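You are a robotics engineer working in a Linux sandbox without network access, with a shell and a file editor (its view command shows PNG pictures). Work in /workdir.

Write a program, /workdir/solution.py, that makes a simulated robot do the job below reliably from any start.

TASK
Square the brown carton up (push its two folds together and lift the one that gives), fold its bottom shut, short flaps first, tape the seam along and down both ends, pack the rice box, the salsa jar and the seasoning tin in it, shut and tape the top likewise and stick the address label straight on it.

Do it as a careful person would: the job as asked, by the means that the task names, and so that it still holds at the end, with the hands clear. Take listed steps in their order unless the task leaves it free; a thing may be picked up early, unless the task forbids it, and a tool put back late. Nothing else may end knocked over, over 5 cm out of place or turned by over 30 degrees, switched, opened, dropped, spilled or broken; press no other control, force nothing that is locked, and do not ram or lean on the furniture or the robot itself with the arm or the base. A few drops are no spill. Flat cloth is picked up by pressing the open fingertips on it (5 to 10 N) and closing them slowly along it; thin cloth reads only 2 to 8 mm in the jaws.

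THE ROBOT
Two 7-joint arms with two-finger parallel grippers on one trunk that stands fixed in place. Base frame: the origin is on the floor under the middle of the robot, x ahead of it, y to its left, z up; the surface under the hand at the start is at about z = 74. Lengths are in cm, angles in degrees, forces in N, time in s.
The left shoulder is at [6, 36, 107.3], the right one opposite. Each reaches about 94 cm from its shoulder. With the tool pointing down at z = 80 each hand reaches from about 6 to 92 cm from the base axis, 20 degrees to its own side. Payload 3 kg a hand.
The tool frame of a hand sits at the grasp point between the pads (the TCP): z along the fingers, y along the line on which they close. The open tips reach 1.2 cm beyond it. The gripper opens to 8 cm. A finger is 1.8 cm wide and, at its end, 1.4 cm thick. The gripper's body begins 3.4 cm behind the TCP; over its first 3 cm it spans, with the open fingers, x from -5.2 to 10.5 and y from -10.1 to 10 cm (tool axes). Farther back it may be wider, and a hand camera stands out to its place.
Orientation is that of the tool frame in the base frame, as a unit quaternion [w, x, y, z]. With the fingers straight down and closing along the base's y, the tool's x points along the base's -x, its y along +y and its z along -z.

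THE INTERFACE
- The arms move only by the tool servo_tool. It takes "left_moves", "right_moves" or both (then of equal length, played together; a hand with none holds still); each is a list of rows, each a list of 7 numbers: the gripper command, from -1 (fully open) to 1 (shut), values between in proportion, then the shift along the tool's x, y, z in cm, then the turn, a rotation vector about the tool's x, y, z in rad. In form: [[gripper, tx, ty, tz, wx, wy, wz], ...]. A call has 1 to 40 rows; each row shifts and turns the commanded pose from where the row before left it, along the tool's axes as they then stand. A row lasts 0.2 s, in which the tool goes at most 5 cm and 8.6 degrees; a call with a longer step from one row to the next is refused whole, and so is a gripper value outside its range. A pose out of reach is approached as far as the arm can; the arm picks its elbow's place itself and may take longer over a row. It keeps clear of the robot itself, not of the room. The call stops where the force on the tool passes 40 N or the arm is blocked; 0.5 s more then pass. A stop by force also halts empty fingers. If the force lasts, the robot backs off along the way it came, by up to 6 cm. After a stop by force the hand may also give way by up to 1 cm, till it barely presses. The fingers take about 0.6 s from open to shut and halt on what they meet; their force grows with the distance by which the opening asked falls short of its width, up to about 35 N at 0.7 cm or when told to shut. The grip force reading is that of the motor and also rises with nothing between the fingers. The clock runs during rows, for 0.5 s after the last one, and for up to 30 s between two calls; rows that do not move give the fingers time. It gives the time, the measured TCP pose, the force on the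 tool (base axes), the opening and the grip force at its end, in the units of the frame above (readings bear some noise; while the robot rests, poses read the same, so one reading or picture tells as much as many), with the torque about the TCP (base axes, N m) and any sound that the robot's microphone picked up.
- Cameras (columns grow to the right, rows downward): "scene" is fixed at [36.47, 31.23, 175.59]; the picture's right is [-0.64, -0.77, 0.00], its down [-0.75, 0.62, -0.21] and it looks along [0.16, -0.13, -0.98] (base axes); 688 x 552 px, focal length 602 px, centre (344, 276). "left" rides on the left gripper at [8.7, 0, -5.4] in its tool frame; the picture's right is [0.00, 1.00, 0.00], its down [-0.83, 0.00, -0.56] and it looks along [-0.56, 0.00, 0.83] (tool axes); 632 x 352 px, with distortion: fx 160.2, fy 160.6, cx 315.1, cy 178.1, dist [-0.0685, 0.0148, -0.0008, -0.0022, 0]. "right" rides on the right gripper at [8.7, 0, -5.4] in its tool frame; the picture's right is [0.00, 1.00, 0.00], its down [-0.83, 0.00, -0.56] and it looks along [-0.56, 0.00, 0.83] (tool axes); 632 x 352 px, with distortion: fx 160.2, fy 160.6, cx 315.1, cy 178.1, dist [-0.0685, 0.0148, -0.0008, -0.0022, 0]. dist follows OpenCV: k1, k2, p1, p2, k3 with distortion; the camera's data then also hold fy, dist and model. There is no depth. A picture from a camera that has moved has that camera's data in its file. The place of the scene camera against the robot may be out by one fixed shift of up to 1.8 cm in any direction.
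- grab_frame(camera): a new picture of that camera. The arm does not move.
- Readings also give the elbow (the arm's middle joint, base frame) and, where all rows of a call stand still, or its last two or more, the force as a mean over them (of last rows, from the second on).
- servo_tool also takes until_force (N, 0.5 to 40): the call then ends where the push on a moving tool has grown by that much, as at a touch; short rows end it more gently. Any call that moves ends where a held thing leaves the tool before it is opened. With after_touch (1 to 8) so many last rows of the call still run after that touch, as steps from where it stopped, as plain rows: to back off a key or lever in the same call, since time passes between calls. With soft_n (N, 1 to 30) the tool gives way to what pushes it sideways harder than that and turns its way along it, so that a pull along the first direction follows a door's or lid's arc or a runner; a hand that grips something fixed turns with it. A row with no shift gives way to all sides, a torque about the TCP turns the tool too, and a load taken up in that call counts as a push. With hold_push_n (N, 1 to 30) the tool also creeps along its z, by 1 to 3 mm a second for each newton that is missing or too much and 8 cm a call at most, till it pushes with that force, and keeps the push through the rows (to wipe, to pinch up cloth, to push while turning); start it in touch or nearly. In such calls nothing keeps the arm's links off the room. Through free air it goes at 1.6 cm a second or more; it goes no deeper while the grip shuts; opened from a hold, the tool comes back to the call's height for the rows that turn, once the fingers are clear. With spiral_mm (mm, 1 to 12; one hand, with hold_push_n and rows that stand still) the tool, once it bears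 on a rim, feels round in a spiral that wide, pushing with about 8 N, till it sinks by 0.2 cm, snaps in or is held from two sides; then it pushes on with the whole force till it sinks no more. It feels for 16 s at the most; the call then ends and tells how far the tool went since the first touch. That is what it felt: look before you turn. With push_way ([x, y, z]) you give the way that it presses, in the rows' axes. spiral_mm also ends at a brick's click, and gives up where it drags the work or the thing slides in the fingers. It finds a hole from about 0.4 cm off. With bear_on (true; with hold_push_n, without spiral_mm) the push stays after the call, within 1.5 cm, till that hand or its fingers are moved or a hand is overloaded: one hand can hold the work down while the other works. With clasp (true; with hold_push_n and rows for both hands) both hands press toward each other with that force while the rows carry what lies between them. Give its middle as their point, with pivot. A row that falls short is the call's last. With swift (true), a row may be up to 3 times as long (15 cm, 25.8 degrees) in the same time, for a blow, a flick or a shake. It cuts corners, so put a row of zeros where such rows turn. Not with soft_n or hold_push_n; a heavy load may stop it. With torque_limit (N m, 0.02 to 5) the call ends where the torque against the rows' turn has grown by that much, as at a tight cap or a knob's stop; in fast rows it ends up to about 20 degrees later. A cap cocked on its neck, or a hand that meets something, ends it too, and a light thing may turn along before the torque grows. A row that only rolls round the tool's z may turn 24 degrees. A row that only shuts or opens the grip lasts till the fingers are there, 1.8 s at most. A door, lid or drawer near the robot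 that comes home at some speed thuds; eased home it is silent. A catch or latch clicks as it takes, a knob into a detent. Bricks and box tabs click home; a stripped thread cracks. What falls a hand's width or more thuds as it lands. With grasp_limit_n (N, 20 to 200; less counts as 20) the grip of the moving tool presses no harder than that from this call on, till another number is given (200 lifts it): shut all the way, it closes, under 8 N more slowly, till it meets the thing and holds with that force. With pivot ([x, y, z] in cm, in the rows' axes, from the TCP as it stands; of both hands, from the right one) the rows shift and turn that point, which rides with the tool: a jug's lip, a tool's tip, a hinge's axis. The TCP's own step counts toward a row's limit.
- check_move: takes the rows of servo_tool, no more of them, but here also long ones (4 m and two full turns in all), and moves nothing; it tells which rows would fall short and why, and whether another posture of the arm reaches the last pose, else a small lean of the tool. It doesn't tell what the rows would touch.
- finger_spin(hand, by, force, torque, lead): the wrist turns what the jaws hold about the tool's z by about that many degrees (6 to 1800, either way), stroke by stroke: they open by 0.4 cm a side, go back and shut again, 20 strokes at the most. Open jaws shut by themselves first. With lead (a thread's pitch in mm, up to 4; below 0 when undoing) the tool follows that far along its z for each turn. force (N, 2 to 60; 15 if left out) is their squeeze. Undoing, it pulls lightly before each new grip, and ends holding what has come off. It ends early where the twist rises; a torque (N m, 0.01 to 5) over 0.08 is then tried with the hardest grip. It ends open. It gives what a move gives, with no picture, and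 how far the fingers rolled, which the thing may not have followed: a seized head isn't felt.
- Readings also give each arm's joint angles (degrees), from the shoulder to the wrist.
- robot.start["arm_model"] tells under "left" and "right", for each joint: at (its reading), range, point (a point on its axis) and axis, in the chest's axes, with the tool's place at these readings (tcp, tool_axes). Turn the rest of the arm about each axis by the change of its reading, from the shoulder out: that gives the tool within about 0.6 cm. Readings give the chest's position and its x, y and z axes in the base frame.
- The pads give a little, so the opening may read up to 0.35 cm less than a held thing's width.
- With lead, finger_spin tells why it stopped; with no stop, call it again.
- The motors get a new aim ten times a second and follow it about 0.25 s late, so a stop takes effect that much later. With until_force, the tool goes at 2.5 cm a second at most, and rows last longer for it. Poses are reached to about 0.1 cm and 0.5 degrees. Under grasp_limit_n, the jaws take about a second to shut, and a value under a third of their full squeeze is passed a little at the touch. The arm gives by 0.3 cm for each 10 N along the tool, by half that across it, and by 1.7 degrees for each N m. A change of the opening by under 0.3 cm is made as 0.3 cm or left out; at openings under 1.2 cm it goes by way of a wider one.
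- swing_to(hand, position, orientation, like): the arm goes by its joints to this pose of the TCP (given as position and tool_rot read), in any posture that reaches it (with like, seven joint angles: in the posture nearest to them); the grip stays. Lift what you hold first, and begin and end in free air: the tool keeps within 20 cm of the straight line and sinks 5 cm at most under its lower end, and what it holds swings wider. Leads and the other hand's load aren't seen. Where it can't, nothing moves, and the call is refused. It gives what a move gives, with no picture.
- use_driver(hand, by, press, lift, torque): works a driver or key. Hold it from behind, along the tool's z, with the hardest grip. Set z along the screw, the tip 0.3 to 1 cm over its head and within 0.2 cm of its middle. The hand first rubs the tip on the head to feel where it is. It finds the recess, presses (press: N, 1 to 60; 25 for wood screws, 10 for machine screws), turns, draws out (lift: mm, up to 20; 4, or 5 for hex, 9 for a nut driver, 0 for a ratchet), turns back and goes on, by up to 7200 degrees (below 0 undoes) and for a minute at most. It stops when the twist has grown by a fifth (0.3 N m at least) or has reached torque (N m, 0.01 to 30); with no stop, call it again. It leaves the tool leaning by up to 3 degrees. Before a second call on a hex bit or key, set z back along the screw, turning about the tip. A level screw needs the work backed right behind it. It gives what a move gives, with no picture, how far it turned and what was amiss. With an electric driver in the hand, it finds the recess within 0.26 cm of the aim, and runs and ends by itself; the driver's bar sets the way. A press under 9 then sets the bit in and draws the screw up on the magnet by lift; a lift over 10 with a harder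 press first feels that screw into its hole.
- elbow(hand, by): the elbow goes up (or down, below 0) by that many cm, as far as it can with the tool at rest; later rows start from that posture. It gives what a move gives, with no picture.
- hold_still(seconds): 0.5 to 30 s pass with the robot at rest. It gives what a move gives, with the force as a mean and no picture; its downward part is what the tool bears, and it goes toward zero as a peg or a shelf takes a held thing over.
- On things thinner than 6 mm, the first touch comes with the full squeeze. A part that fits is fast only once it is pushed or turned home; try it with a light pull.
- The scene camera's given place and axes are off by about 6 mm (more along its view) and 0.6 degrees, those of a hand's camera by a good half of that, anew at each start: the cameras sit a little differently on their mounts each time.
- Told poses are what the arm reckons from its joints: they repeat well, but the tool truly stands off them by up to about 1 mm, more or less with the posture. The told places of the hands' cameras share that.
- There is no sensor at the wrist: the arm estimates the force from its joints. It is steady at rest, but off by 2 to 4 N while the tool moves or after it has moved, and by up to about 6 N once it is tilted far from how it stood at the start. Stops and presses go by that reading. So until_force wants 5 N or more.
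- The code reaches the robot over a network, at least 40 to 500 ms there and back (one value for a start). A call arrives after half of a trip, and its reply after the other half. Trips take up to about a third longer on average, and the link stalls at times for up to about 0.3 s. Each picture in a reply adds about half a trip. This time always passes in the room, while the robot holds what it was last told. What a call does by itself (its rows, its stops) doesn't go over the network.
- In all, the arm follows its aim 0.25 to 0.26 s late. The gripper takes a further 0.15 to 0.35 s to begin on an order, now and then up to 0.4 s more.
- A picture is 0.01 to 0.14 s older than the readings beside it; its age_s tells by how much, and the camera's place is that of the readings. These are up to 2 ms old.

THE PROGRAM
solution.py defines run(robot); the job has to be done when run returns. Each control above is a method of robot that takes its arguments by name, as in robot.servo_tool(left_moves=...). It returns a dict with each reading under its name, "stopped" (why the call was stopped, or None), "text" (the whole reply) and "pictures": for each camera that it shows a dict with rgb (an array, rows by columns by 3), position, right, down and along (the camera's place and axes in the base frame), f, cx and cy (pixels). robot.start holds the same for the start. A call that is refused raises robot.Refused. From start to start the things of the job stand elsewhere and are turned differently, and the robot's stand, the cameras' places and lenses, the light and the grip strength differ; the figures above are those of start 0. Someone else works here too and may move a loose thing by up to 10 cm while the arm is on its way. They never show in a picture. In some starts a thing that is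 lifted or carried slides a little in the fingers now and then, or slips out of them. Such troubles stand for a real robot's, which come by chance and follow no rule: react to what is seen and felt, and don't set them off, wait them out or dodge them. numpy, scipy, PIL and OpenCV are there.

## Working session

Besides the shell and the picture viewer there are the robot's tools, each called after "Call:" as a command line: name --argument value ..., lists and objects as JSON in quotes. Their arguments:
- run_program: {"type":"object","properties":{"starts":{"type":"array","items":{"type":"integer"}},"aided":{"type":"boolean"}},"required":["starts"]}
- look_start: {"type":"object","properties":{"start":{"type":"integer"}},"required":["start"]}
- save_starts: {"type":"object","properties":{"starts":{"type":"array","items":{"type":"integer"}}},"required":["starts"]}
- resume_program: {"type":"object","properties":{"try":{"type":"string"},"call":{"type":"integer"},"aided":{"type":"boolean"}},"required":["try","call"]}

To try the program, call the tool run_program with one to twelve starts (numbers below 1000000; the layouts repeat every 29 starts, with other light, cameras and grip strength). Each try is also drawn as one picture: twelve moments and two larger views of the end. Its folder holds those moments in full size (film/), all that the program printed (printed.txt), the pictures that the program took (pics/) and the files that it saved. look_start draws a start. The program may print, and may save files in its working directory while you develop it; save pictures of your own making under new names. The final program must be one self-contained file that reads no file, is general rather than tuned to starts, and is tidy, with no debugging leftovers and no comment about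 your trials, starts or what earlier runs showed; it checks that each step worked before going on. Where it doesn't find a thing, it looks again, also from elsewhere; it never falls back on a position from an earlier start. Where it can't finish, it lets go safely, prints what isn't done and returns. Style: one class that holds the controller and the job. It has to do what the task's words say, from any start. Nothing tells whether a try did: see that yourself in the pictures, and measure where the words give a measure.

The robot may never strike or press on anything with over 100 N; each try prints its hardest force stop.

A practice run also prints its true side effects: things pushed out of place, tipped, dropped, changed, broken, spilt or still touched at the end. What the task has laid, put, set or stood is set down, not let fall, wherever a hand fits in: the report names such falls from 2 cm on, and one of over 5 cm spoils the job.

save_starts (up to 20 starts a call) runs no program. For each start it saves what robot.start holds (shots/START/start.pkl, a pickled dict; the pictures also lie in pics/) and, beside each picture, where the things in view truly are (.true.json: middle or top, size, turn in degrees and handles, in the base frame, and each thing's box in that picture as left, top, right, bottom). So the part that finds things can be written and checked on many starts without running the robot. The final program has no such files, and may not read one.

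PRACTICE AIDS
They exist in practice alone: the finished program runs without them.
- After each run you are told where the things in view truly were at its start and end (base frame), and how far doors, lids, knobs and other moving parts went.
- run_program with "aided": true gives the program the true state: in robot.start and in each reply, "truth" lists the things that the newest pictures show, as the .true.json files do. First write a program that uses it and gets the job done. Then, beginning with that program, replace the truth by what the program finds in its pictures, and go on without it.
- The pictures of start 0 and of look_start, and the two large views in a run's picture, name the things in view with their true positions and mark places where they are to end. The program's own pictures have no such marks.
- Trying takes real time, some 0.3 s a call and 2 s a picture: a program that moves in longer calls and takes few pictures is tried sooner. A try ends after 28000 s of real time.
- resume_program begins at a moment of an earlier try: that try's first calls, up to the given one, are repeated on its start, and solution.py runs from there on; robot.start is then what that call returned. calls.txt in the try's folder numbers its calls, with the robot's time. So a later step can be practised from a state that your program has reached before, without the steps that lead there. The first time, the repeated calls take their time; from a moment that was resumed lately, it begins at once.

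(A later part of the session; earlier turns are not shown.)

```bash
cd /workdir; cat src/a_head.py src/b_ways.py
```

```text
"""Erect a carton, tape its bottom, pack it, tape its top and label it.

Lengths are in cm and angles in degrees. A pose is a 4 x 4 matrix, a way is a list of poses, and
a place is (x, y, yaw) on the table.
"""
import collections
import contextlib
import heapq
import itertools
import re
import time
from functools import partial

import cv2
import numpy as np
from scipy.spatial import ConvexHull
from scipy.spatial.transform import Rotation

HANDS = ("left", "right")
SIDE = {"left": 1, "right": -1}
OTHER = {"left": "right", "right": "left"}
X, Y, Z = np.eye(3)
TABLE = 74.0
HIGH = 112.0            # a hand at this height is above everything on the table
TIP = 1.2               # the fingertips reach this far beyond the TCP
OPEN = 8.0
UNFIT = 20.0            # a plan that costs this much cannot be carried out


def shift(x=0.0, y=0.0, z=0.0):
    pose = np.eye(4)
    pose[:3, 3] = x, y, z
    return pose


def turn(axis, angle):
    pose = np.eye(4)
    pose[:3, :3] = Rotation.from_rotvec(np.asarray(axis) * np.radians(angle)).as_matrix()
    return pose


def frame(place, z=TABLE):
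    return shift(place[0], place[1], z) @ turn(Z, place[2])


def pointing(fingers, camera):
    """The tool's orientation with its fingers and its camera's side along these unit vectors."""
    pose = np.eye(4)
    pose[:3, :3] = np.column_stack([camera, np.cross(fingers, camera), fingers])
    return pose


def at_height(pose, z):
    return shift(z=z - pose[2, 3]) @ pose


def apply(pose, points):
    return np.asarray(points) @ np.swapaxes(pose[..., :3, :3], -1, -2) + pose[..., None, :3, 3]


def wrap(angle, period=360):
    return (angle + period / 2) % period - period / 2


def sin(angle):
    return np.sin(np.radians(angle))


def cos(angle):
    return np.cos(np.radians(angle))


def stretch(ways, step, angle):
    """Fill in ways that are played together, so that no step or turn is longer than given."""
    filled = {hand: [way[0]] for hand, way in ways.items()}
    for ends in zip(*(zip(way, way[1:]) for way in ways.values())):
        moves = [(b[:3, 3] - a[:3, 3], Rotation.from_matrix(a[:3, :3].T @ b[:3, :3]).as_rotvec())
                 for a, b in ends]
        count = int(np.ceil(max(max(np.linalg.norm(move) / step, np.degrees(np.linalg.norm(spin)) / angle)
                                for move, spin in moves) - 1e-6)) or 1
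        shares = np.arange(1, count + 1)[:, None] / count
        for way, (a, _), (move, spin) in zip(filled.values(), ends, moves):
            poses = np.tile(a, (count, 1, 1))
            poses[:, :3, 3] += shares * move
            poses[:, :3, :3] = a[:3, :3] @ Rotation.from_rotvec(shares * spin).as_matrix()
            way.extend(poses)
    return {hand: np.array(way) for hand, way in filled.items()}


def jacobian(tool, points, axes):
    """The tool's shift in metres and its turn, for a turn of each joint."""
    return np.concatenate([np.cross(axes, tool[:, None, :3, 3] - points) / 100, axes], 2)


def stray(poses):
    """How far a swing through these poses leaves the straight line, as a share of what the robot allows."""
    points = poses[..., :3, 3]
    line = np.linspace(points[..., 0, :], points[..., -1, :], points.shape[-2], axis=-2)
    return np.maximum(np.linalg.norm(points - line, axis=-1).max(-1) / 20, (line[..., 2].min(-1) - points[..., 2].min(-1)) / 5)


def block(pose, low, high):
    """An obstacle: a box between two corners in the axes of a pose."""
    low, high = np.array(low, float), np.array(high, float)
    return np.linalg.inv(pose @ shift(*(low + high) / 2)), (high - low) / 2


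def clearance(balls, blocks):
    """The gap between each ball (x, y, z, radius) and the nearest block."""
    gap = np.full(balls.shape[:-1], 99.0)
    for inverse, half in blocks:
        out = np.abs(balls[..., :3] @ inverse[:3, :3].T + inverse[:3, 3]) - half
        gap = np.minimum(gap, np.linalg.norm(np.maximum(out, 0), axis=-1) + np.minimum(out.max(-1), 0))
    return gap - balls[..., 3]


def apart(first, second):
    """The least gap between two sets of balls as they move."""
    a, b = first[:, :, None], second[:, None]
    return (np.linalg.norm(a[..., :3] - b[..., :3], axis=-1) - a[..., 3] - b[..., 3]).min()


def crowding(gap, wanted):
    """A cost that rises as a gap falls below the wanted one, and rules out an overlap."""
    return 4 * np.clip(1 - gap / wanted, 0, None) ** 2 + UNFIT * (gap < 0)


def cheapest(options):
    """The best of some (choice, costs), or None.

    The costs are iterators, read only as far as needed. The longer the search lasts, the more it
    favours the options that it knows most about.
    """
    heaps = collections.defaultdict(list)
    heaps[0] = sorted((next(costs), index, choice, costs) for index, (choice, costs) in enumerate(options))
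    begun = time.process_time()
    while any(heaps.values()) and time.process_time() < begun + 150:
        haste = 0.4 + (time.process_time() - begun) / 12
        depth = min((depth for depth in heaps if heaps[depth]), key=lambda depth: heaps[depth][0][0] - haste * depth)
        total, index, choice, costs = heapq.heappop(heaps[depth])
        if total < UNFIT:
            cost = next(costs, None)
            if cost is None:
                return choice
            heapq.heappush(heaps[depth + 1], (total + cost, index, choice, costs))
    return None


def hand_balls(poses, opening=OPEN, load=()):
    """Balls that fill the gripper, its camera, the wrist and a load at each of the poses."""
    balls = [(0, y, z, radius) for y in np.linspace(-8.1, 8.1, 7) for z, radius in ((-5.5, 2.1), (-9, 2.5))]
    balls += [(-3.5, 0, -6.5, 1.9), (8.9, 0, -6.8, 2.0), (5, 0, -9, 1.4),
              (0, 0, -14, 4.6), (0, 0, -19, 4.8), (0, 0, -24, 4.8)]
    for side in (1, -1):
        balls += [(0, side * (opening / 2 + out), z, radius)
                  for out, z, radius in ((0.6, 0.3, 0.9), (0.8, -1.0, 0.95), (1.5, -2.4, 1.2))]
    return placed(np.asarray(poses), np.array([*balls, *load]))


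def placed(poses, balls):
    centres = apply(poses, balls[:, :3])
    return np.concatenate([centres, np.broadcast_to(balls[:, 3:], centres.shape[:-1] + (1,))], -1)



# The hands' ways in the carton's frame: x runs along the seam, away from the robot, and z up from the table.
# A script is a list of moves; each is the length of its steps and a list of (left, right) poses, in which
# None holds a hand still.

def touching(point, orientation, part=(0, 0, TIP)):
    """The pose in which a part of the tool, given in its own axes, is at a point."""
    return shift(*point) @ orientation @ shift(*np.negative(part))


def opposite(pose):
    return pose, turn(Z, 180) @ pose


def only(hand, poses):
    return [(pose, None) if hand == "left" else (None, pose) for pose in poses]


def raised(pair, height):
    return [shift(z=height) @ pose for pose in pair]


def either_way(script):
    """A script, and its image in a mirror along the seam, in which the hands exchange their parts."""
    mirror = np.diag([1.0, -1.0, 1.0, 1.0])
    return script, [(step, [[None if pose is None else mirror @ pose @ mirror for pose in pair[::-1]] for pair in pairs])
                    for step, pairs in script]


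def ways_of(script, pose=shift(z=TABLE)):
    return {hand: [pose @ each for each in itertools.accumulate(way, lambda a, b: a if b is None else b)]
            for hand, way in zip(HANDS, zip(*(pair for _, pairs in script for pair in pairs)))}


Task = collections.namedtuple("Task", "script wrists balls without")


def task_of(script, without=(), load=()):
    """A script with its wrists' places, the room that it takes, and the things that are then out of its way."""
    ways = stretch(ways_of(script, np.eye(4)), 2, 10)
    wrists = {hand: way[:, :3, 3] - 27 * way[:, :3, 2] for hand, way in ways.items()}
    balls = np.r_[hand_balls(ways["left"]).reshape(-1, 4), hand_balls(ways["right"], OPEN, load).reshape(-1, 4)]
    return Task(script, wrists, balls[np.unique(np.round(balls), axis=0, return_index=True)[1]], without)


def carrying_task(kind, state, start, *how):
    """The task of carrying the carton by a script of some kind; lying flat, it may nudge things."""
    task = task_of(kind(start, *how))
    carried = np.array(ways_of(task.script[2:-2], np.eye(4))["left"])
    body = lattice(*bounds(state)) - (0, 0, 0, 1.5 * (state == "flat"))
    room = placed(carried @ np.linalg.inv(carried[0]) @ frame(start, 0), body)
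    return task._replace(balls=np.r_[task.balls, room.reshape(-1, 4)])


def stages(place, tasks, carrying):
    """Each task with the pose of its frame."""
    yield from ((frame(place), task) for task in tasks)
    if carrying:
        yield shift(z=TABLE), carrying()


def sliding(start, end, bearing, offset, delay):
    """Clasp the flat carton by two edges, the left hand at a bearing, and slide it; it turns after a share of the way."""
    half, lean, squeeze, cameras = (19.5, 15, 0.55, (-X, X)) if bearing == 90 else (13.1, 0, 0.3, (-X * cos(bearing),) * 2)

    def ends(share, gap, height):
        shares = np.clip(np.array([share, share, share - delay]) / (1 - delay), 0, 1)
        return [frame(start + shares * (end - start), height) @ turn(Z, bearing)
                @ touching((side * (half + gap + lean / 100), offset, 0.15), turn(Y, -side * lean) @ pointing(-Z, camera),
                           (-0.9 * side * camera[0], 0, TIP)) for side, camera in zip((1, -1), cameras)]

    return [(3, [ends(0, 1, 12), ends(0, 1, 2)]), (1, [ends(0, 1, 0)]), (0.4, [ends(0, -squeeze, 0)]),
            (1.5, [ends(share, -squeeze, 0) for share in np.linspace(0, 1, 21)]),
            (0.6, [ends(1, 1, 0)]), (3, [ends(1, 1, 12)])]


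def squaring(lean):
    """Push the folds together and lift the right one; bend the walls past square, so that they spring back to it."""
    def folds(opened, push=0.0, tipped=None, right_tilt=None):
        if tipped is None:
            tipped = np.interp(opened, (10, 30, 50, 90, 130, 160), (0, 6, 20, 37, 55, 68))
        lifted = opened - tipped
        left_tilt = 45 if right_tilt else np.interp(lifted, (10, 24, 30, 80), (-lean, 0, 0, 45))
        corner = np.array([0, 8 if right_tilt else np.interp(opened, (50, 125), (-3.5, 8)), 0.35])
        right_tilt = right_tilt or np.interp(lifted, (3, 12), (-lean, 0)) + np.interp(tipped, (20, 70), (0, 45))
        out = np.interp(opened, (2, 60), (0, 0.3)) - push
        return (touching(corner + (0, 23 * cos(tipped) + out, 23 * sin(tipped)), turn(X, -left_tilt) @ pointing(-Z, Y),
                         (-0.9, 0, np.interp(tipped, (0, 10), (1.0, 0.4)))),
                touching(corner + (0, -16 * cos(lifted) - out, 16 * sin(lifted)),
                         turn(X, right_tilt) @ pointing(-Z, -Y), (-0.9, 0, 0.45)))

    opening = [folds(angle, np.interp(angle, (6, 12, 20, 30, 50), (1.05, 0.7, 0.4, 0.25, 0)))
               for angle in (4, 6, 9, 12, 16, *range(20, 131, 5), 133)]
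    back = [folds(angle, 0, np.interp(angle, (95, 133), (60, 56.3)), 45) for angle in range(125, 99, -5)]
    back += [folds(angle, 0, tipped, tilt)
             for angle, tipped, tilt in ((97, 65, 42), (95, 72, 38), (93, 80, 35), (92, 86, 34))]
    left, right = back[-1]
    return [(3, [raised(folds(2, -1), 12), raised(folds(2, -1), 2)]), (1, [folds(2, -1)]), (0.5, [folds(2, 1.05)]),
            (1, opening[:12]), (1, opening[12:]), (1, opening[-1:] * 38), (1, back), (0.5, [(shift(y=6) @ left, shift(y=-2) @ right)]),
            (3, [(shift(0, 9, 3) @ left, shift(0, -3, 14) @ right)])]


def turning(start, end, quarter, lift=1.5):
    """Clasp the long walls and roll the carton on by a quarter turn: 1 upturns it, 2 and 3 set it upright."""
    (along, up), hands_roll, squeeze = {1: ((-6, -2), -90, 0.5), 2: ((5.5, -1.5), -20, 0.5),
                                        3: ((5.5, WALL / 2 + 3), -90, 1.1)}[quarter]
    rise = 1.3 if quarter == 1 else 0       # rising as they close, the hands let a leaning carton square itself
    corners = box(both_ways(LONG + 0.2), (0,), (-13.1 if quarter == 1 else -WALL / 2 - 0.25, 13.1))

    def clasp(share, gap, height=0):
        roll = turn(Y, 90 * (quarter + share))
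        body = frame(start + share * (end - start), height - apply(roll, corners)[:, 2].min())
        return [body @ shift(*apply(roll, [(along, side * (WIDE + SKIN + gap + TIP), up)])[0])
                @ turn(Y, hands_roll + 90 * share) @ pointing(-side * Y, Z) for side in (1, -1)]

    return [(3, [clasp(0, 5, 8), clasp(0, 4)]), (1, [clasp(0, 1.8, -rise)]), (0.3, [clasp(0, -squeeze)]),
            (1, [clasp(0, -squeeze, lift)]), (2, [clasp(share, -squeeze, lift) for share in np.linspace(0, 1, 13)]),
            (0.7, [clasp(1, -squeeze)]), (1, [clasp(1, 1), clasp(1, 3.5)]), (3, [clasp(1, 5, 8)])]


def shoving(start, end, hinge):
    """Clasp the long walls of the standing carton, and slide it."""
    def walls(share, gap, height=0):
        return [frame(start + share * (end - start), height) @ pose for pose in opposite(
            touching((0, WIDE + SKIN + gap, hinge - 2.5), turn(X, -75) @ pointing(-Z, Y), (-0.9, 0, TIP)))]

    return [(3, [walls(0, 5, 14), walls(0, 4)]), (1, [walls(0, 1.8)]), (0.3, [walls(0, -0.5)]),
            (1, [walls(share, -0.5) for share in np.linspace(0, 1, 7)]), (1, [walls(1, 3.5)]), (3, [walls(1, 5, 14)])]


def short_flaps(hinge, inward, up, aside=0, yaw=0):
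    """The inner fingers at the short flaps, so far inward of their hinges and above them."""
    far, near = (touching((LONG - inward, aside, hinge - 0.35 + up),
                          turn(Y, lean) @ turn(Z, yaw) @ turn(X, -10) @ pointing(-Z, Y), (0, -5.4, TIP))
                 for lean in (np.interp(inward, (-1, 3), (-18, 0)), 0))
    return far, turn(Z, 180) @ near


def long_flaps(hinge, inward, up, lean=20):
    return opposite(touching((0, WIDE - inward, hinge + up), turn(X, -lean) @ pointing(-Z, Y), (-0.9, 0, TIP)))


def round_the_corners(hinge):
    return opposite(shift(11, 13, hinge + 11) @ turn(X, -15) @ pointing(-Z, Y))


def folding_bottom():
    """Fold the short flaps far in, so that they spring back level, and then the long ones."""
    def short(*points):
        return [short_flaps(UPTURNED, *point, yaw=-10) for point in points]

    def long(*points):
        return [long_flaps(UPTURNED, *point, 25) for point in points]

    return [(3, short((-2, 11), (-1.5, 7))), (1.5, short((0, 7), (1.2, 6.6), (2.6, 5.2), (3.6, 3), (3.8, 0))),
            (1.5, short((3.8, -2), (3.3, -3.4), (2.6, -3.5))), (2.5, short((3.6, -3.2), (3.8, 0), (3, 4), (0, 10))),
            (3, [round_the_corners(UPTURNED), *long((-4, 11), (-1.5, 4.6))]),
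            (0.8, long(*((radius * sin(angle), radius * cos(angle)) for radius, angle in np.linspace((4.6, 0), (5, 88), 9)))),
            (3, long((4, 4), (-1, 9), (-8, 12)))]


def spreading():
    """Bend the top flaps outward, to make room for the hands."""
    return [(3, [short_flaps(UPRIGHT, 2.8, up) for up in (12, 6.2)]),
            (1.5, [short_flaps(UPRIGHT, 1.4 - 6.3 * sin(a), 6.3 * cos(a) + 0.2 * sin(a)) for a in np.linspace(0, 85, 7)]),
            (2.5, [short_flaps(UPRIGHT, -2, 6), short_flaps(UPRIGHT, -1, 12)]),
            (3, [round_the_corners(UPRIGHT), long_flaps(UPRIGHT, 3.6, 12), long_flaps(UPRIGHT, 3.6, 6)]),
            (1.5, [long_flaps(UPRIGHT, 1.9 - 6 * sin(a), 6 * cos(a) + 0.6) for a in np.linspace(0, 45, 5)]),
            (3, [long_flaps(UPRIGHT, 2, 8), long_flaps(UPRIGHT, 0, 14)])]


def folding_top():
    """Fold the short flaps; the left hand holds both down while the right hand shuts its long flap on them."""
    def short(*points):
        return [(short_flaps(UPRIGHT, inward + 9.4, *rest)[0], short_flaps(UPRIGHT, inward, *rest)[1])
                for inward, *rest in points]

    def long(hand, *points):
        return only(hand, [long_flaps(UPRIGHT, *point)[HANDS.index(hand)] for point in points])

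    def one(hand, *points):
        return only(hand, [pair[HANDS.index(hand)] for pair in short(*points)])

    arc = (-2.5, 6.6), (0, 7), (1.2, 6.6), (2.6, 5.7), (3.4, 4.5), (4, 2.5), (4.2, 0.3)
    return [(3, short((-7.5, 11), (-7, 4.8))),
            (1.5, short((-5, 5), (-2.5, 6.3), (0, 6.8, 0.5), (1.2, 6.6, 1.5), (2.6, 5.7, 2.7), (4, 4, 3.5),
                        (5, 2.4, 4.5), (5.2, 0.6, 4.5))),
            (1.5, one("right", (5.2, -0.2, 4.5)) + one("left", (7.65, 0.6, 4.5), (7.65, 0.1, 4.5))),
            (3, one("right", (4, 3, 4.5), (2, 11, 4.5)) + only("right", round_the_corners(UPRIGHT)[1:])
             + long("right", (-5.5, 11), (-4.3, 6.3))),
            (1.5, long("right", *arc)),
            (3, one("left", (7.65, 11, 4.5)) + long("left", (-5.5, 11), (-4.3, 6.3))), (1.5, long("left", *arc)),
            (3, [long_flaps(UPRIGHT, *point) for point in ((4, 4), (-1, 9), (-8, 14))])]


# The hand on the gun's handle, in the gun's frame. It leans so that the camera keeps the gun from drooping.
GUN_GRIP = shift(-4, -1.7, 2.6) @ turn(Y, -15) @ pointing(-Z, -X)
ROLLER = shift(14.2, -5.15, 2.8)
GUN_BALLS = placed(np.linalg.inv(GUN_GRIP), np.array(
    [(x, -1.7, 2.9, 1.6) for x in (-14, -11, -8)]
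    + [(x, y, z, radius) for z in (1.2, 4.6) for x, y, radius in (
        (14.2, -5.15, 1.2), (12, -2.5, 1.2), (10, 0, 1.2), *((3.6 + 4.1 * cos(a), 0.9 + 4.1 * sin(a), 1.2) for a in range(0, 360, 45)))]))


def rolling(hinge, along, up, tilt):
    """The right hand, with the gun's roller at a point and its handle raised by the tilt."""
    return shift(along, 0, hinge + up) @ turn(Y, tilt) @ turn(X, 90) @ np.linalg.inv(ROLLER) @ GUN_GRIP


def pressing(hinge, along, up, tilt):
    """The left hand, with one finger on each long flap."""
    return touching((along, 0, hinge + up), turn(Y, -tilt) @ pointing(-Z, -X), (0.9 * np.sign(tilt), 0, TIP))


def taping(hinge):
    """Roll the tape up the far wall, along the seam and down the near wall, and draw the gun off to cut it.

    Each part but the first begins where the roller is felt to bear on a face.
    """
    def gun(*points):
        return only("right", [rolling(hinge, *point) for point in points])

    def holder(*points):
        return only("left", [pressing(hinge, *point) for point in points])

    steadying = touching((7, 4.5, hinge), turn(X, -30) @ pointing(-Z, -X), (0, 5.4, TIP))
    aside = only("left", [shift(y=6) @ pressing(hinge, -9, 5, 20), shift(-8, 16, 8) @ steadying])
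    return ([(3, [(pressing(hinge, -7.5, 12, 12), rolling(hinge, 15, 6, 76))] + holder((-7.5, 7, 12))),
             (1.5, holder((-7.5, 1, 12))), (0.4, holder((-7.5, -0.35, 12))), (3, gun((15, -4, 79), (13.8, -4, 82)))],
            [(1, gun((12.4, -4, 82), (12.3, -3.5, 82), (12.3, -0.6, 82))),
             (0.5, gun((12.9, 0.6, 82), (12.6, 1.6, 82), (11.6, 2, 82), (10.3, 2, 82)))],
            [(1, gun((10.3, 1, 82)) + holder((-7.5, -0.35, 40)) + gun((-2, 1, 90))), (3, holder((-7.5, 3, 40)) + aside),
             (1, gun((-3.5, 1, 75), (-5, 0.95, 60), (-6, 0.8, 45), (-7, 0.7, 37))),
             (3, only("left", [shift(0, 10, 10) @ steadying, shift(0, 2, 8) @ steadying, shift(z=1.5) @ steadying])),
             (0.3, only("left", [shift(z=-0.45) @ steadying])), (1, gun((-11.3, 0.7, 37))),
             (0.5, gun((-12.6, 1.1, 37), (-13.8, 0.5, 37), (-13.8, -1.3, 37)))],
            [(1, gun((-12.4, -1.3, 37), (-12.4, -4.6, 37))), (1, gun((-14, -4.6, 42), (-18, -5.5, 56), (-23.5, -6, 72))),
             (3, [(shift(0, 8, 14) @ steadying, rolling(hinge, -23.5, 4, 72))])])


FLOOR = 0.65        # the height of the carton's floor
SLOTS = {"rice": (4.6, 2.7), "jar": (-4.7, -3.2), "tin": (-4.7, 3.2)}       # where the TCP lets each go


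def grasps(name, leans=(0,)):
    """The ways to hold a thing from above: (cost, the hand's pose in the thing's frame, the width held)."""
    if name == "gun":
        return [(0, GUN_GRIP, 2.2)]
    length, width, height = np.ptp(bounds(name), axis=0)
    options = {"rice": [(off / 3, yaw, off, width) for yaw in (0, 180) for off in (1.2, 2.4)],
               "tin": [(0, yaw, 0, width) for yaw in (0, 180)] + [(1.5, yaw, 0, length) for yaw in (90, 270)],
               "jar": [(0, yaw, 0, width) for yaw in range(0, 360, 30)]}[name]
    return [(cost + abs(lean) / 10, turn(Z, yaw) @ shift(off, 0, height - 0.6) @ turn(Y, lean) @ pointing(-Z, -X), held)
            for cost, yaw, off, held in options for lean in leans]


def stowing(name, grasp, width):
    """The hand's pose when a thing, leaning inward, touches the carton's floor with one edge."""
    x, y = SLOTS[name]
    out = np.sign(x)
    return (shift(x - out * width / 2, y, FLOOR) @ turn(Y, -8 * out) @ shift(out * width / 2, 0, grasp[2, 3])
            @ pointing(-Z, -np.sign(y) * Y))


def peeling(tilt, side):
    """The hand's way in the label's frame: up to its overhang, round that, and away with it."""
    pinch = shift(-3.42, 0, 7.5) @ turn(Y, tilt) @ shift(-1.9) @ pointing(X, side * Y)
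    return [pinch @ shift(z=-5), pinch,
            *(shift(x, 0, z) @ pinch for x, z in ((0.3, 2), (1.5, 4.3), (3, 6.6), (5, 9.5), (5, 14)))]


LABEL_PLACE = shift(0, 4.0, UPRIGHT + SKIN)     # the middle of the left top flap


def laying(side):
    """The hand's way that sets the label's far end down, lowers the rest, and draws the finger out."""
    points = [(5.7 - chord * cos(angle), chord * sin(angle))
              for angle, chord in ((53, 10.8), (52, 10.7), (40, 10.7), (25, 10.6), (14.5, 10.5))]
    points = [np.add(points[0], (0, 3)), *points, *np.add(points[-1], ((0, 0.4), (-3, 0.6), (-4, 5)))]
    return [LABEL_PLACE @ shift(x, 0, z) @ turn(Y, 45) @ pointing(X, side * Y) for x, z in points]
```

```bash
cd /workdir; cat src/c_motion.py
```

```text
class Packer:
    """The controller of the two arms, and the job."""

    def __init__(self, robot):
        self.robot = robot
        self.reading = robot.start
        self.sounds = []
        self.arms = {hand: self.arm_model(hand) for hand in HANDS}
        self.aim = {hand: self.pose(hand) for hand in HANDS}
        self.opening = {hand: OPEN for hand in HANDS}
        self.load = {hand: () for hand in HANDS}
        self.mounts = {hand: mount_error(robot.start["pictures"][hand], self.pose(hand)) for hand in HANDS}
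        self.state = "flat"
        self.places = {}
        self.table = None
        self.held = None
        self.shunned = {hand: [] for hand in HANDS}
        self.troubles = RuntimeError, robot.Refused

    # Readings

    def note(self, reply):
        if "left_position" in reply:
            self.reading = reply
        self.sounds += [line for line in reply.get("text", "").splitlines() if line.startswith("heard")]
        return reply

    def pose(self, hand):
        pose = shift(*self.reading[hand + "_position"])
        pose[:3, :3] = Rotation.from_quat(np.roll(self.reading[hand + "_tool_rot"], -1)).as_matrix()
        return pose

    def force(self, hand):
        return np.array(self.reading[hand + "_force"])

    def width(self, hand):
        return self.reading[hand + "_grip_width"]

    def joints(self, hand):
        return np.array(self.reading[hand + "_joint angles"], float)

    # Kinematics, for many postures at once

    def arm_model(self, hand):
        start = self.robot.start
        model = start["arm_model"][hand]
        chest = shift(*start["chest position"])
        chest[:3, :3] = np.array(start["chest axes"]).T
        tool = shift(*model["tcp"])
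        tool[:3, :3] = Rotation.from_matrix(np.array(model["tool_axes"]).T).as_matrix()
        axes = np.array(model["axis"]) @ chest[:3, :3].T
        axes /= np.linalg.norm(axes, axis=1, keepdims=True)
        return {"zero": np.array(model["at"]), "range": np.array(model["range"]).T, "axes": axes,
                "points": apply(chest, model["point"]), "tool": chest @ tool,
                "cross": np.cross(np.eye(3), axes[:, None])}

    def forward(self, hand, postures):
        """The tool's poses, and a point on each joint's axis and that axis."""
        arm = self.arms[hand]
        angles = (postures - arm["zero"])[:, :, None, None]
        steps = np.eye(3) + sin(angles) * arm["cross"] + (1 - cos(angles)) * (arm["cross"] @ arm["cross"])
        link = np.tile(np.eye(4), (len(postures), 1, 1))
        points, axes = np.empty((2, len(postures), 7, 3))
        for i in range(7):
            points[:, i] = link[:, :3, :3] @ arm["points"][i] + link[:, :3, 3]
            axes[:, i] = link[:, :3, :3] @ arm["axes"][i]
            link[:, :3, :3] = link[:, :3, :3] @ steps[:, i]
            link[:, :3, 3] = points[:, i] - link[:, :3, :3] @ arm["points"][i]
        return link @ arm["tool"], points, axes

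    def inverse(self, hand, postures, goal, rounds=4):
        """Move the postures to a pose by the least turn of the joints, as the robot does."""
        for left in range(rounds, -1, -1):
            tool, points, axes = self.forward(hand, postures)
            spin = Rotation.from_matrix(goal[:3, :3] @ tool[:, :3, :3].transpose(0, 2, 1)).as_rotvec()
            error = np.c_[(goal[:3, 3] - tool[:, :3, 3]) / 100, spin]
            miss = np.linalg.norm(error, axis=1)
            if not left or miss.max() < 1e-3:
                return postures, miss
            slopes = jacobian(tool, points, axes)
            square = slopes.transpose(0, 2, 1) @ slopes + 1e-4 * np.eye(6)
            change = (slopes @ np.linalg.solve(square, error[..., None]))[..., 0]
            change *= np.minimum(1, 0.4 / (np.abs(change).max(1, keepdims=True) + 1e-9))
            postures = np.clip(postures + np.degrees(change), *self.arms[hand]["range"])

    def arm_balls(self, hand, postures):
        """Balls that fill an arm from the shoulder to the wrist; the forearm bulges to one side."""
        tool, points, axes = self.forward(hand, postures.reshape(-1, 7))
        shoulder, elbow, wrist = points[:, 1], points[:, 3], points[:, 4]
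        upper, fore, bulge = (-SIDE[hand] * axes[:, i] for i in (2, 4, 5))
        balls = [(shoulder + upper * length, 7.5) for length in (-10, 0, 12, 24)]
        balls += [(elbow + axes[:, 3] * out, 6.3) for out in (-5, 5)]
        balls += [(wrist - fore * back + bulge * out, radius) for back, out, radius in (
            (27, 0, 6.2), (19, 3, 5.8), (13, 8, 3.8), (7, 9, 3.8), (0, 7, 5.2), (0, 0, 5.2))]
        balls += [(tool[:, :3, 3] - tool[:, :3, 2] * back, 4.7) for back in (17, 24)]
        balls = np.stack([np.c_[centre, np.full(len(centre), radius)] for centre, radius in balls], 1)
        return balls.reshape(postures.shape[:-1] + balls.shape[1:])

    def robot_balls(self, hand):
        return np.r_[self.arm_balls(hand, self.joints(hand)), hand_balls(self.pose(hand), self.width(hand))]

    # Planning

    def obstacles(self, *without):
        return [part for name, place in self.places.items() if name not in without
                for part in blocks_of(self.state if name == "carton" else name, place)]

    def seeds(self, hand, pose):
        """A spread of postures that reach a pose."""
        postures = np.random.default_rng(0).uniform((-100, -60, -100, 40, -130, -20, -170),
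                                                    (100, 70, 100, 160, 130, 160, 100), (90, 7))
        postures, miss = self.inverse(hand, postures, pose, 25)
        postures = postures[miss < 3e-3]
        return postures[np.unique(np.round(postures / 20), axis=0, return_index=True)[1]]

    def rate(self, hand, postures, way, blocks):
        """Follow a filled way from each posture; give the costs and the joints along it."""
        track, worst = [], np.zeros(len(postures))
        for pose in way:
            postures, miss = self.inverse(hand, postures, pose)
            track.append(postures)
            worst = np.maximum(worst, miss)
        track = np.stack(track, 1)
        low, high = self.arms[hand]["range"]
        margin = np.minimum(track - low, high - track)
        margin[..., 3] = np.minimum(track[..., 3] - 26, 180 - track[..., 3])
        balls = self.arm_balls(hand, track)[:, :, 4:]
        gap = np.minimum(clearance(balls, blocks), balls[..., 2] - balls[..., 3] - TABLE)
        cost = 3 * (np.clip(1 - margin / 22, 0, None) ** 2).sum(-1) + crowding(gap.min(-1), 3)
        ease = np.linalg.svd(jacobian(*self.forward(hand, track.reshape(-1, 7))), compute_uv=False)[:, -1]
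        cost += crowding(ease.reshape(cost.shape) - 0.04, 0.06)     # near a singularity the force reading is wrong
        cost += 0.5 * (np.clip(36 - SIDE[hand] * balls[:, :, :2, 1].mean(-1), 0, None) / 30) ** 2
        cost += 0.5 * (np.clip(130 - balls[:, :, :2, 2].mean(-1), 0, None) / 25) ** 2
        for posture in self.shunned[hand]:
            cost += 3 * np.exp(-(np.abs(track - posture).max(-1) / 20) ** 2)
        return cost.max(1) + np.where(worst > 5e-3, UNFIT + 100 * worst, 0), track

    def gate(self, hand, pose):
        """The pose above all things from which a hand comes to a pose, drawn in if that is too far out."""
        pose = at_height(pose, max(HIGH, pose[2, 3]))
        out = pose[:3, 3] - 27 * pose[:3, 2] - self.arms[hand]["points"][1]
        spare = np.sqrt(max(66 ** 2 - out[2] ** 2, 0)) / np.hypot(*out[:2])
        return shift(*out[:2] * min(spare - 1, 0)) @ pose

    def postures(self, hand, way, blocks, transit):
        """The postures in which to begin a way: (cost, joints along the way, straight there)."""
        seeds = self.seeds(hand, way[0])
        if not len(seeds):
            return []
        penalty = np.zeros(len(seeds))
        if transit:
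            here, others = self.gate(hand, self.aim[hand]), self.obstacles()
            now = self.inverse(hand, self.joints(hand)[None], here, 8)[0]
            sweep = now + np.linspace(0, 1, 12)[:, None] * (seeds[:, None] - now)
            tools = self.forward(hand, sweep.reshape(-1, 7))[0].reshape(len(seeds), -1, 4, 4)
            balls = np.concatenate([hand_balls(tools, OPEN, self.load[hand]), self.arm_balls(hand, sweep)[:, :, 4:]], 2)
            penalty = 0.5 + np.abs(seeds - now).max(1) / 400 + crowding(clearance(balls, others).min((1, 2)), 4) / 4
            penalty += (stray(tools) / 2) ** 2
            lead = stretch({hand: [here, way[0]]}, 5, 12)[hand]
            cost, track = self.rate(hand, now, lead, others)
            cost += crowding(clearance(hand_balls(lead, OPEN, self.load[hand]), others).min(), 1)
            seeds, penalty = np.r_[track[:, -1], seeds], np.r_[np.maximum(cost - 2.5, 0), penalty]
        cost, track = self.rate(hand, seeds, way, blocks)
        cost += penalty
        return [(cost[i], track[i], transit and i == 0) for i in np.argsort(cost) if cost[i] < UNFIT]

    def plans(self, ways, blocks, transit=True):
        """The arms' postures for ways played together, best first: (cost, {hand: option})."""
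        ways = stretch({hand: [self.gate(hand, way[0]), *way] for hand, way in ways.items()}, 6, 14)
        options = [[(*option, self.arm_balls(hand, option[1])[:, 2:]) for option in self.postures(hand, way, blocks, transit)]
                   for hand, way in ways.items()]
        resting = [self.robot_balls(hand)[None] for hand in HANDS if transit and hand not in ways]
        queue = sorted((sum(option[0] for option in choice), index, False, choice)
                       for index, choice in enumerate(itertools.product(*options)))
        while queue and queue[0][0] < UNFIT:
            cost, index, whole, choice = heapq.heappop(queue)
            bodies = [option[3] for option in choice] + resting
            if whole or len(bodies) == 1:
                yield cost, {hand: option[1:3] for hand, option in zip(ways, choice)}
            else:
                heapq.heappush(queue, (cost + crowding(apart(*bodies) - 2.5, 5), index, True, choice))

    def effort(self, ways, blocks, transit=False):
        return next(self.plans(ways, blocks, transit), [UNFIT])[0]

    # Motion

    def rows(self, ways, rest=0):
        rows = {}
        for hand, way in ways.items():
            steps = np.linalg.inv(way[:-1]) @ way[1:]
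            steps = np.c_[steps[:, :3, 3], Rotation.from_matrix(steps[:, :3, :3]).as_rotvec()]
            steps = np.r_[steps, np.zeros((rest, 6))]
            rows[hand + "_moves"] = np.c_[np.full(len(steps), 1 - 2 * self.opening[hand] / OPEN), steps].tolist()
        return rows

    def in_reach(self, ways):
        """Ask the robot whether it can follow the ways from its present postures."""
        count = len(next(iter(ways.values())))
        kept = np.unique(np.linspace(0, count - 1, 40).round().astype(int))
        rows = self.rows({hand: np.array([self.aim[hand], *np.array(way)[kept]]) for hand, way in ways.items()})
        misses = re.findall(r"short by ([\d.]+) cm and ([\d.]+) deg", self.robot.check_move(**rows)["text"])
        return all(float(length) < 0.5 and float(angle) < 3 for length, angle in misses)

    def move(self, ways, step=4.0, angle=8.0, rest=0, jolts=0, **options):
        """Play ways from the commanded poses on, a step in 0.2 s, going on after so many stops by force."""
        ways = stretch({hand: [self.aim[hand], *way] for hand, way in ways.items()}, step, angle)
        rows = self.rows(ways, rest)
        for first in range(0, len(next(iter(rows.values()))), 40):
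            part = {name: moves[first:first + 40] for name, moves in rows.items()}
            stopped = self.note(self.robot.servo_tool(**part, **options))["stopped"]
            if stopped:
                break
        for hand, way in ways.items():
            off, give = np.linalg.inv(way[-1]) @ self.pose(hand), 1 + np.linalg.norm(self.force(hand)) / 12
            if not stopped and (np.linalg.norm(off[:3, 3]) > give or np.trace(off[:3, :3]) < 1 + 2 * cos(6)):
                stopped = f"the {hand} hand fell short"
        for hand, way in ways.items():
            self.aim[hand] = self.pose(hand) if stopped else way[-1]
        row = re.search(r"row (\d+).*force", stopped or "")
        if row and jolts:
            left = {hand: way[min(first + int(row[1]), len(way) - 1):] for hand, way in ways.items()}
            return self.move(left, step / 2, angle, rest, jolts - 1)
        if stopped and "until_force" not in options:
            raise RuntimeError(stopped)
        return stopped

    def go(self, hand, *way, **options):
        return self.move({hand: way}, **options)

    def play(self, script, pose=shift(z=TABLE)):
        for step, pairs in script:
            here = [np.linalg.inv(pose) @ self.aim[hand] for hand in HANDS]
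            ways = ways_of([(step, [here, *pairs])], pose)
            self.move({hand: way[1:] for hand, way in ways.items()}, step, 7, rest=2, jolts=1)

    def feel(self, hand, direction, force, enough=bool):
        """Go on in small steps until the hand pushes with a force, or until it is enough otherwise."""
        free = self.force(hand)
        for _ in range(16):
            self.go(hand, shift(*0.2 * direction) @ self.aim[hand], rest=1)
            if (free - self.force(hand)) @ direction > force or enough():
                return
        raise RuntimeError(f"the {hand} hand feels nothing")

    def grip(self, opening, *hands):
        self.opening.update({hand: min(opening, OPEN) for hand in hands})
        self.move({hand: [self.aim[hand]] for hand in hands}, rest=4)

    def rise(self, *hands):
        low = {hand: [self.gate(hand, self.aim[hand])] for hand in hands if self.aim[hand][2, 3] < HIGH - 0.5}
        if low:
            self.move(low)

    def enter(self, ways, blocks):
        """Bring the hands high above the beginnings of their ways, in postures that suit the ways."""
        self.rise(*ways)
        refusal = "it is out of reach"
        gates = {hand: self.gate(hand, way[0]) for hand, way in ways.items()}
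        for _, chosen in list(itertools.islice(self.plans(ways, blocks), 12)):
            try:
                for hand, (track, straight) in chosen.items():
                    if not straight:
                        self.swing(hand, gates[hand], track[0])
                self.move({hand: [gates[hand]] for hand in ways})
                if self.in_reach(ways):
                    return
            except self.troubles as error:
                refusal = str(error)
                if "force" in refusal:
                    break
        raise RuntimeError(refusal)

    def park(self, hand):
        self.enter({hand: [shift(36, 42 * SIDE[hand], HIGH + 3) @ pointing(-Z, -X)]}, self.obstacles())

    def enter_alone(self, hand, way, opening, blocks):
        self.park(OTHER[hand])
        self.opening[hand] = min(opening, OPEN)
        self.enter({hand: way}, blocks)

    def enter_best(self, ways, opening):
        """Bring either hand to the beginning of that one of some ways near the carton which suits it best."""
        blocks = self.obstacles("carton")
        hand, way = min(itertools.product(HANDS, ways), key=lambda pair: self.effort(dict([pair]), blocks))
        self.enter_alone(hand, way, opening, blocks)
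        self.go(hand, way[0], rest=1)
        return hand, way

    def swing(self, hand, pose, posture, halvings=2):
        """Go to a pose by the joints, in parts if the tool would stray too far from the straight line."""
        sweep = np.linspace(self.joints(hand), posture, 13)
        tools = self.forward(hand, sweep)[0]
        if halvings and stray(tools) > 0.7:
            tools[6, :3, 3] = tools[[0, -1], :3, 3].mean(0)
            middle = self.inverse(hand, sweep[6:7], tools[6], 10)[0]
            self.swing(hand, self.forward(hand, middle)[0][0], middle[0], halvings - 1)
            return self.swing(hand, pose, posture, halvings - 1)
        reply = self.note(self.robot.swing_to(
            hand=hand, position=pose[:3, 3].tolist(), like=posture.tolist(),
            orientation=np.roll(Rotation.from_matrix(pose[:3, :3]).as_quat(), 1).tolist()))
        self.aim[hand] = self.pose(hand) if reply["stopped"] else pose
        if reply["stopped"]:
            raise RuntimeError(reply["stopped"])
```

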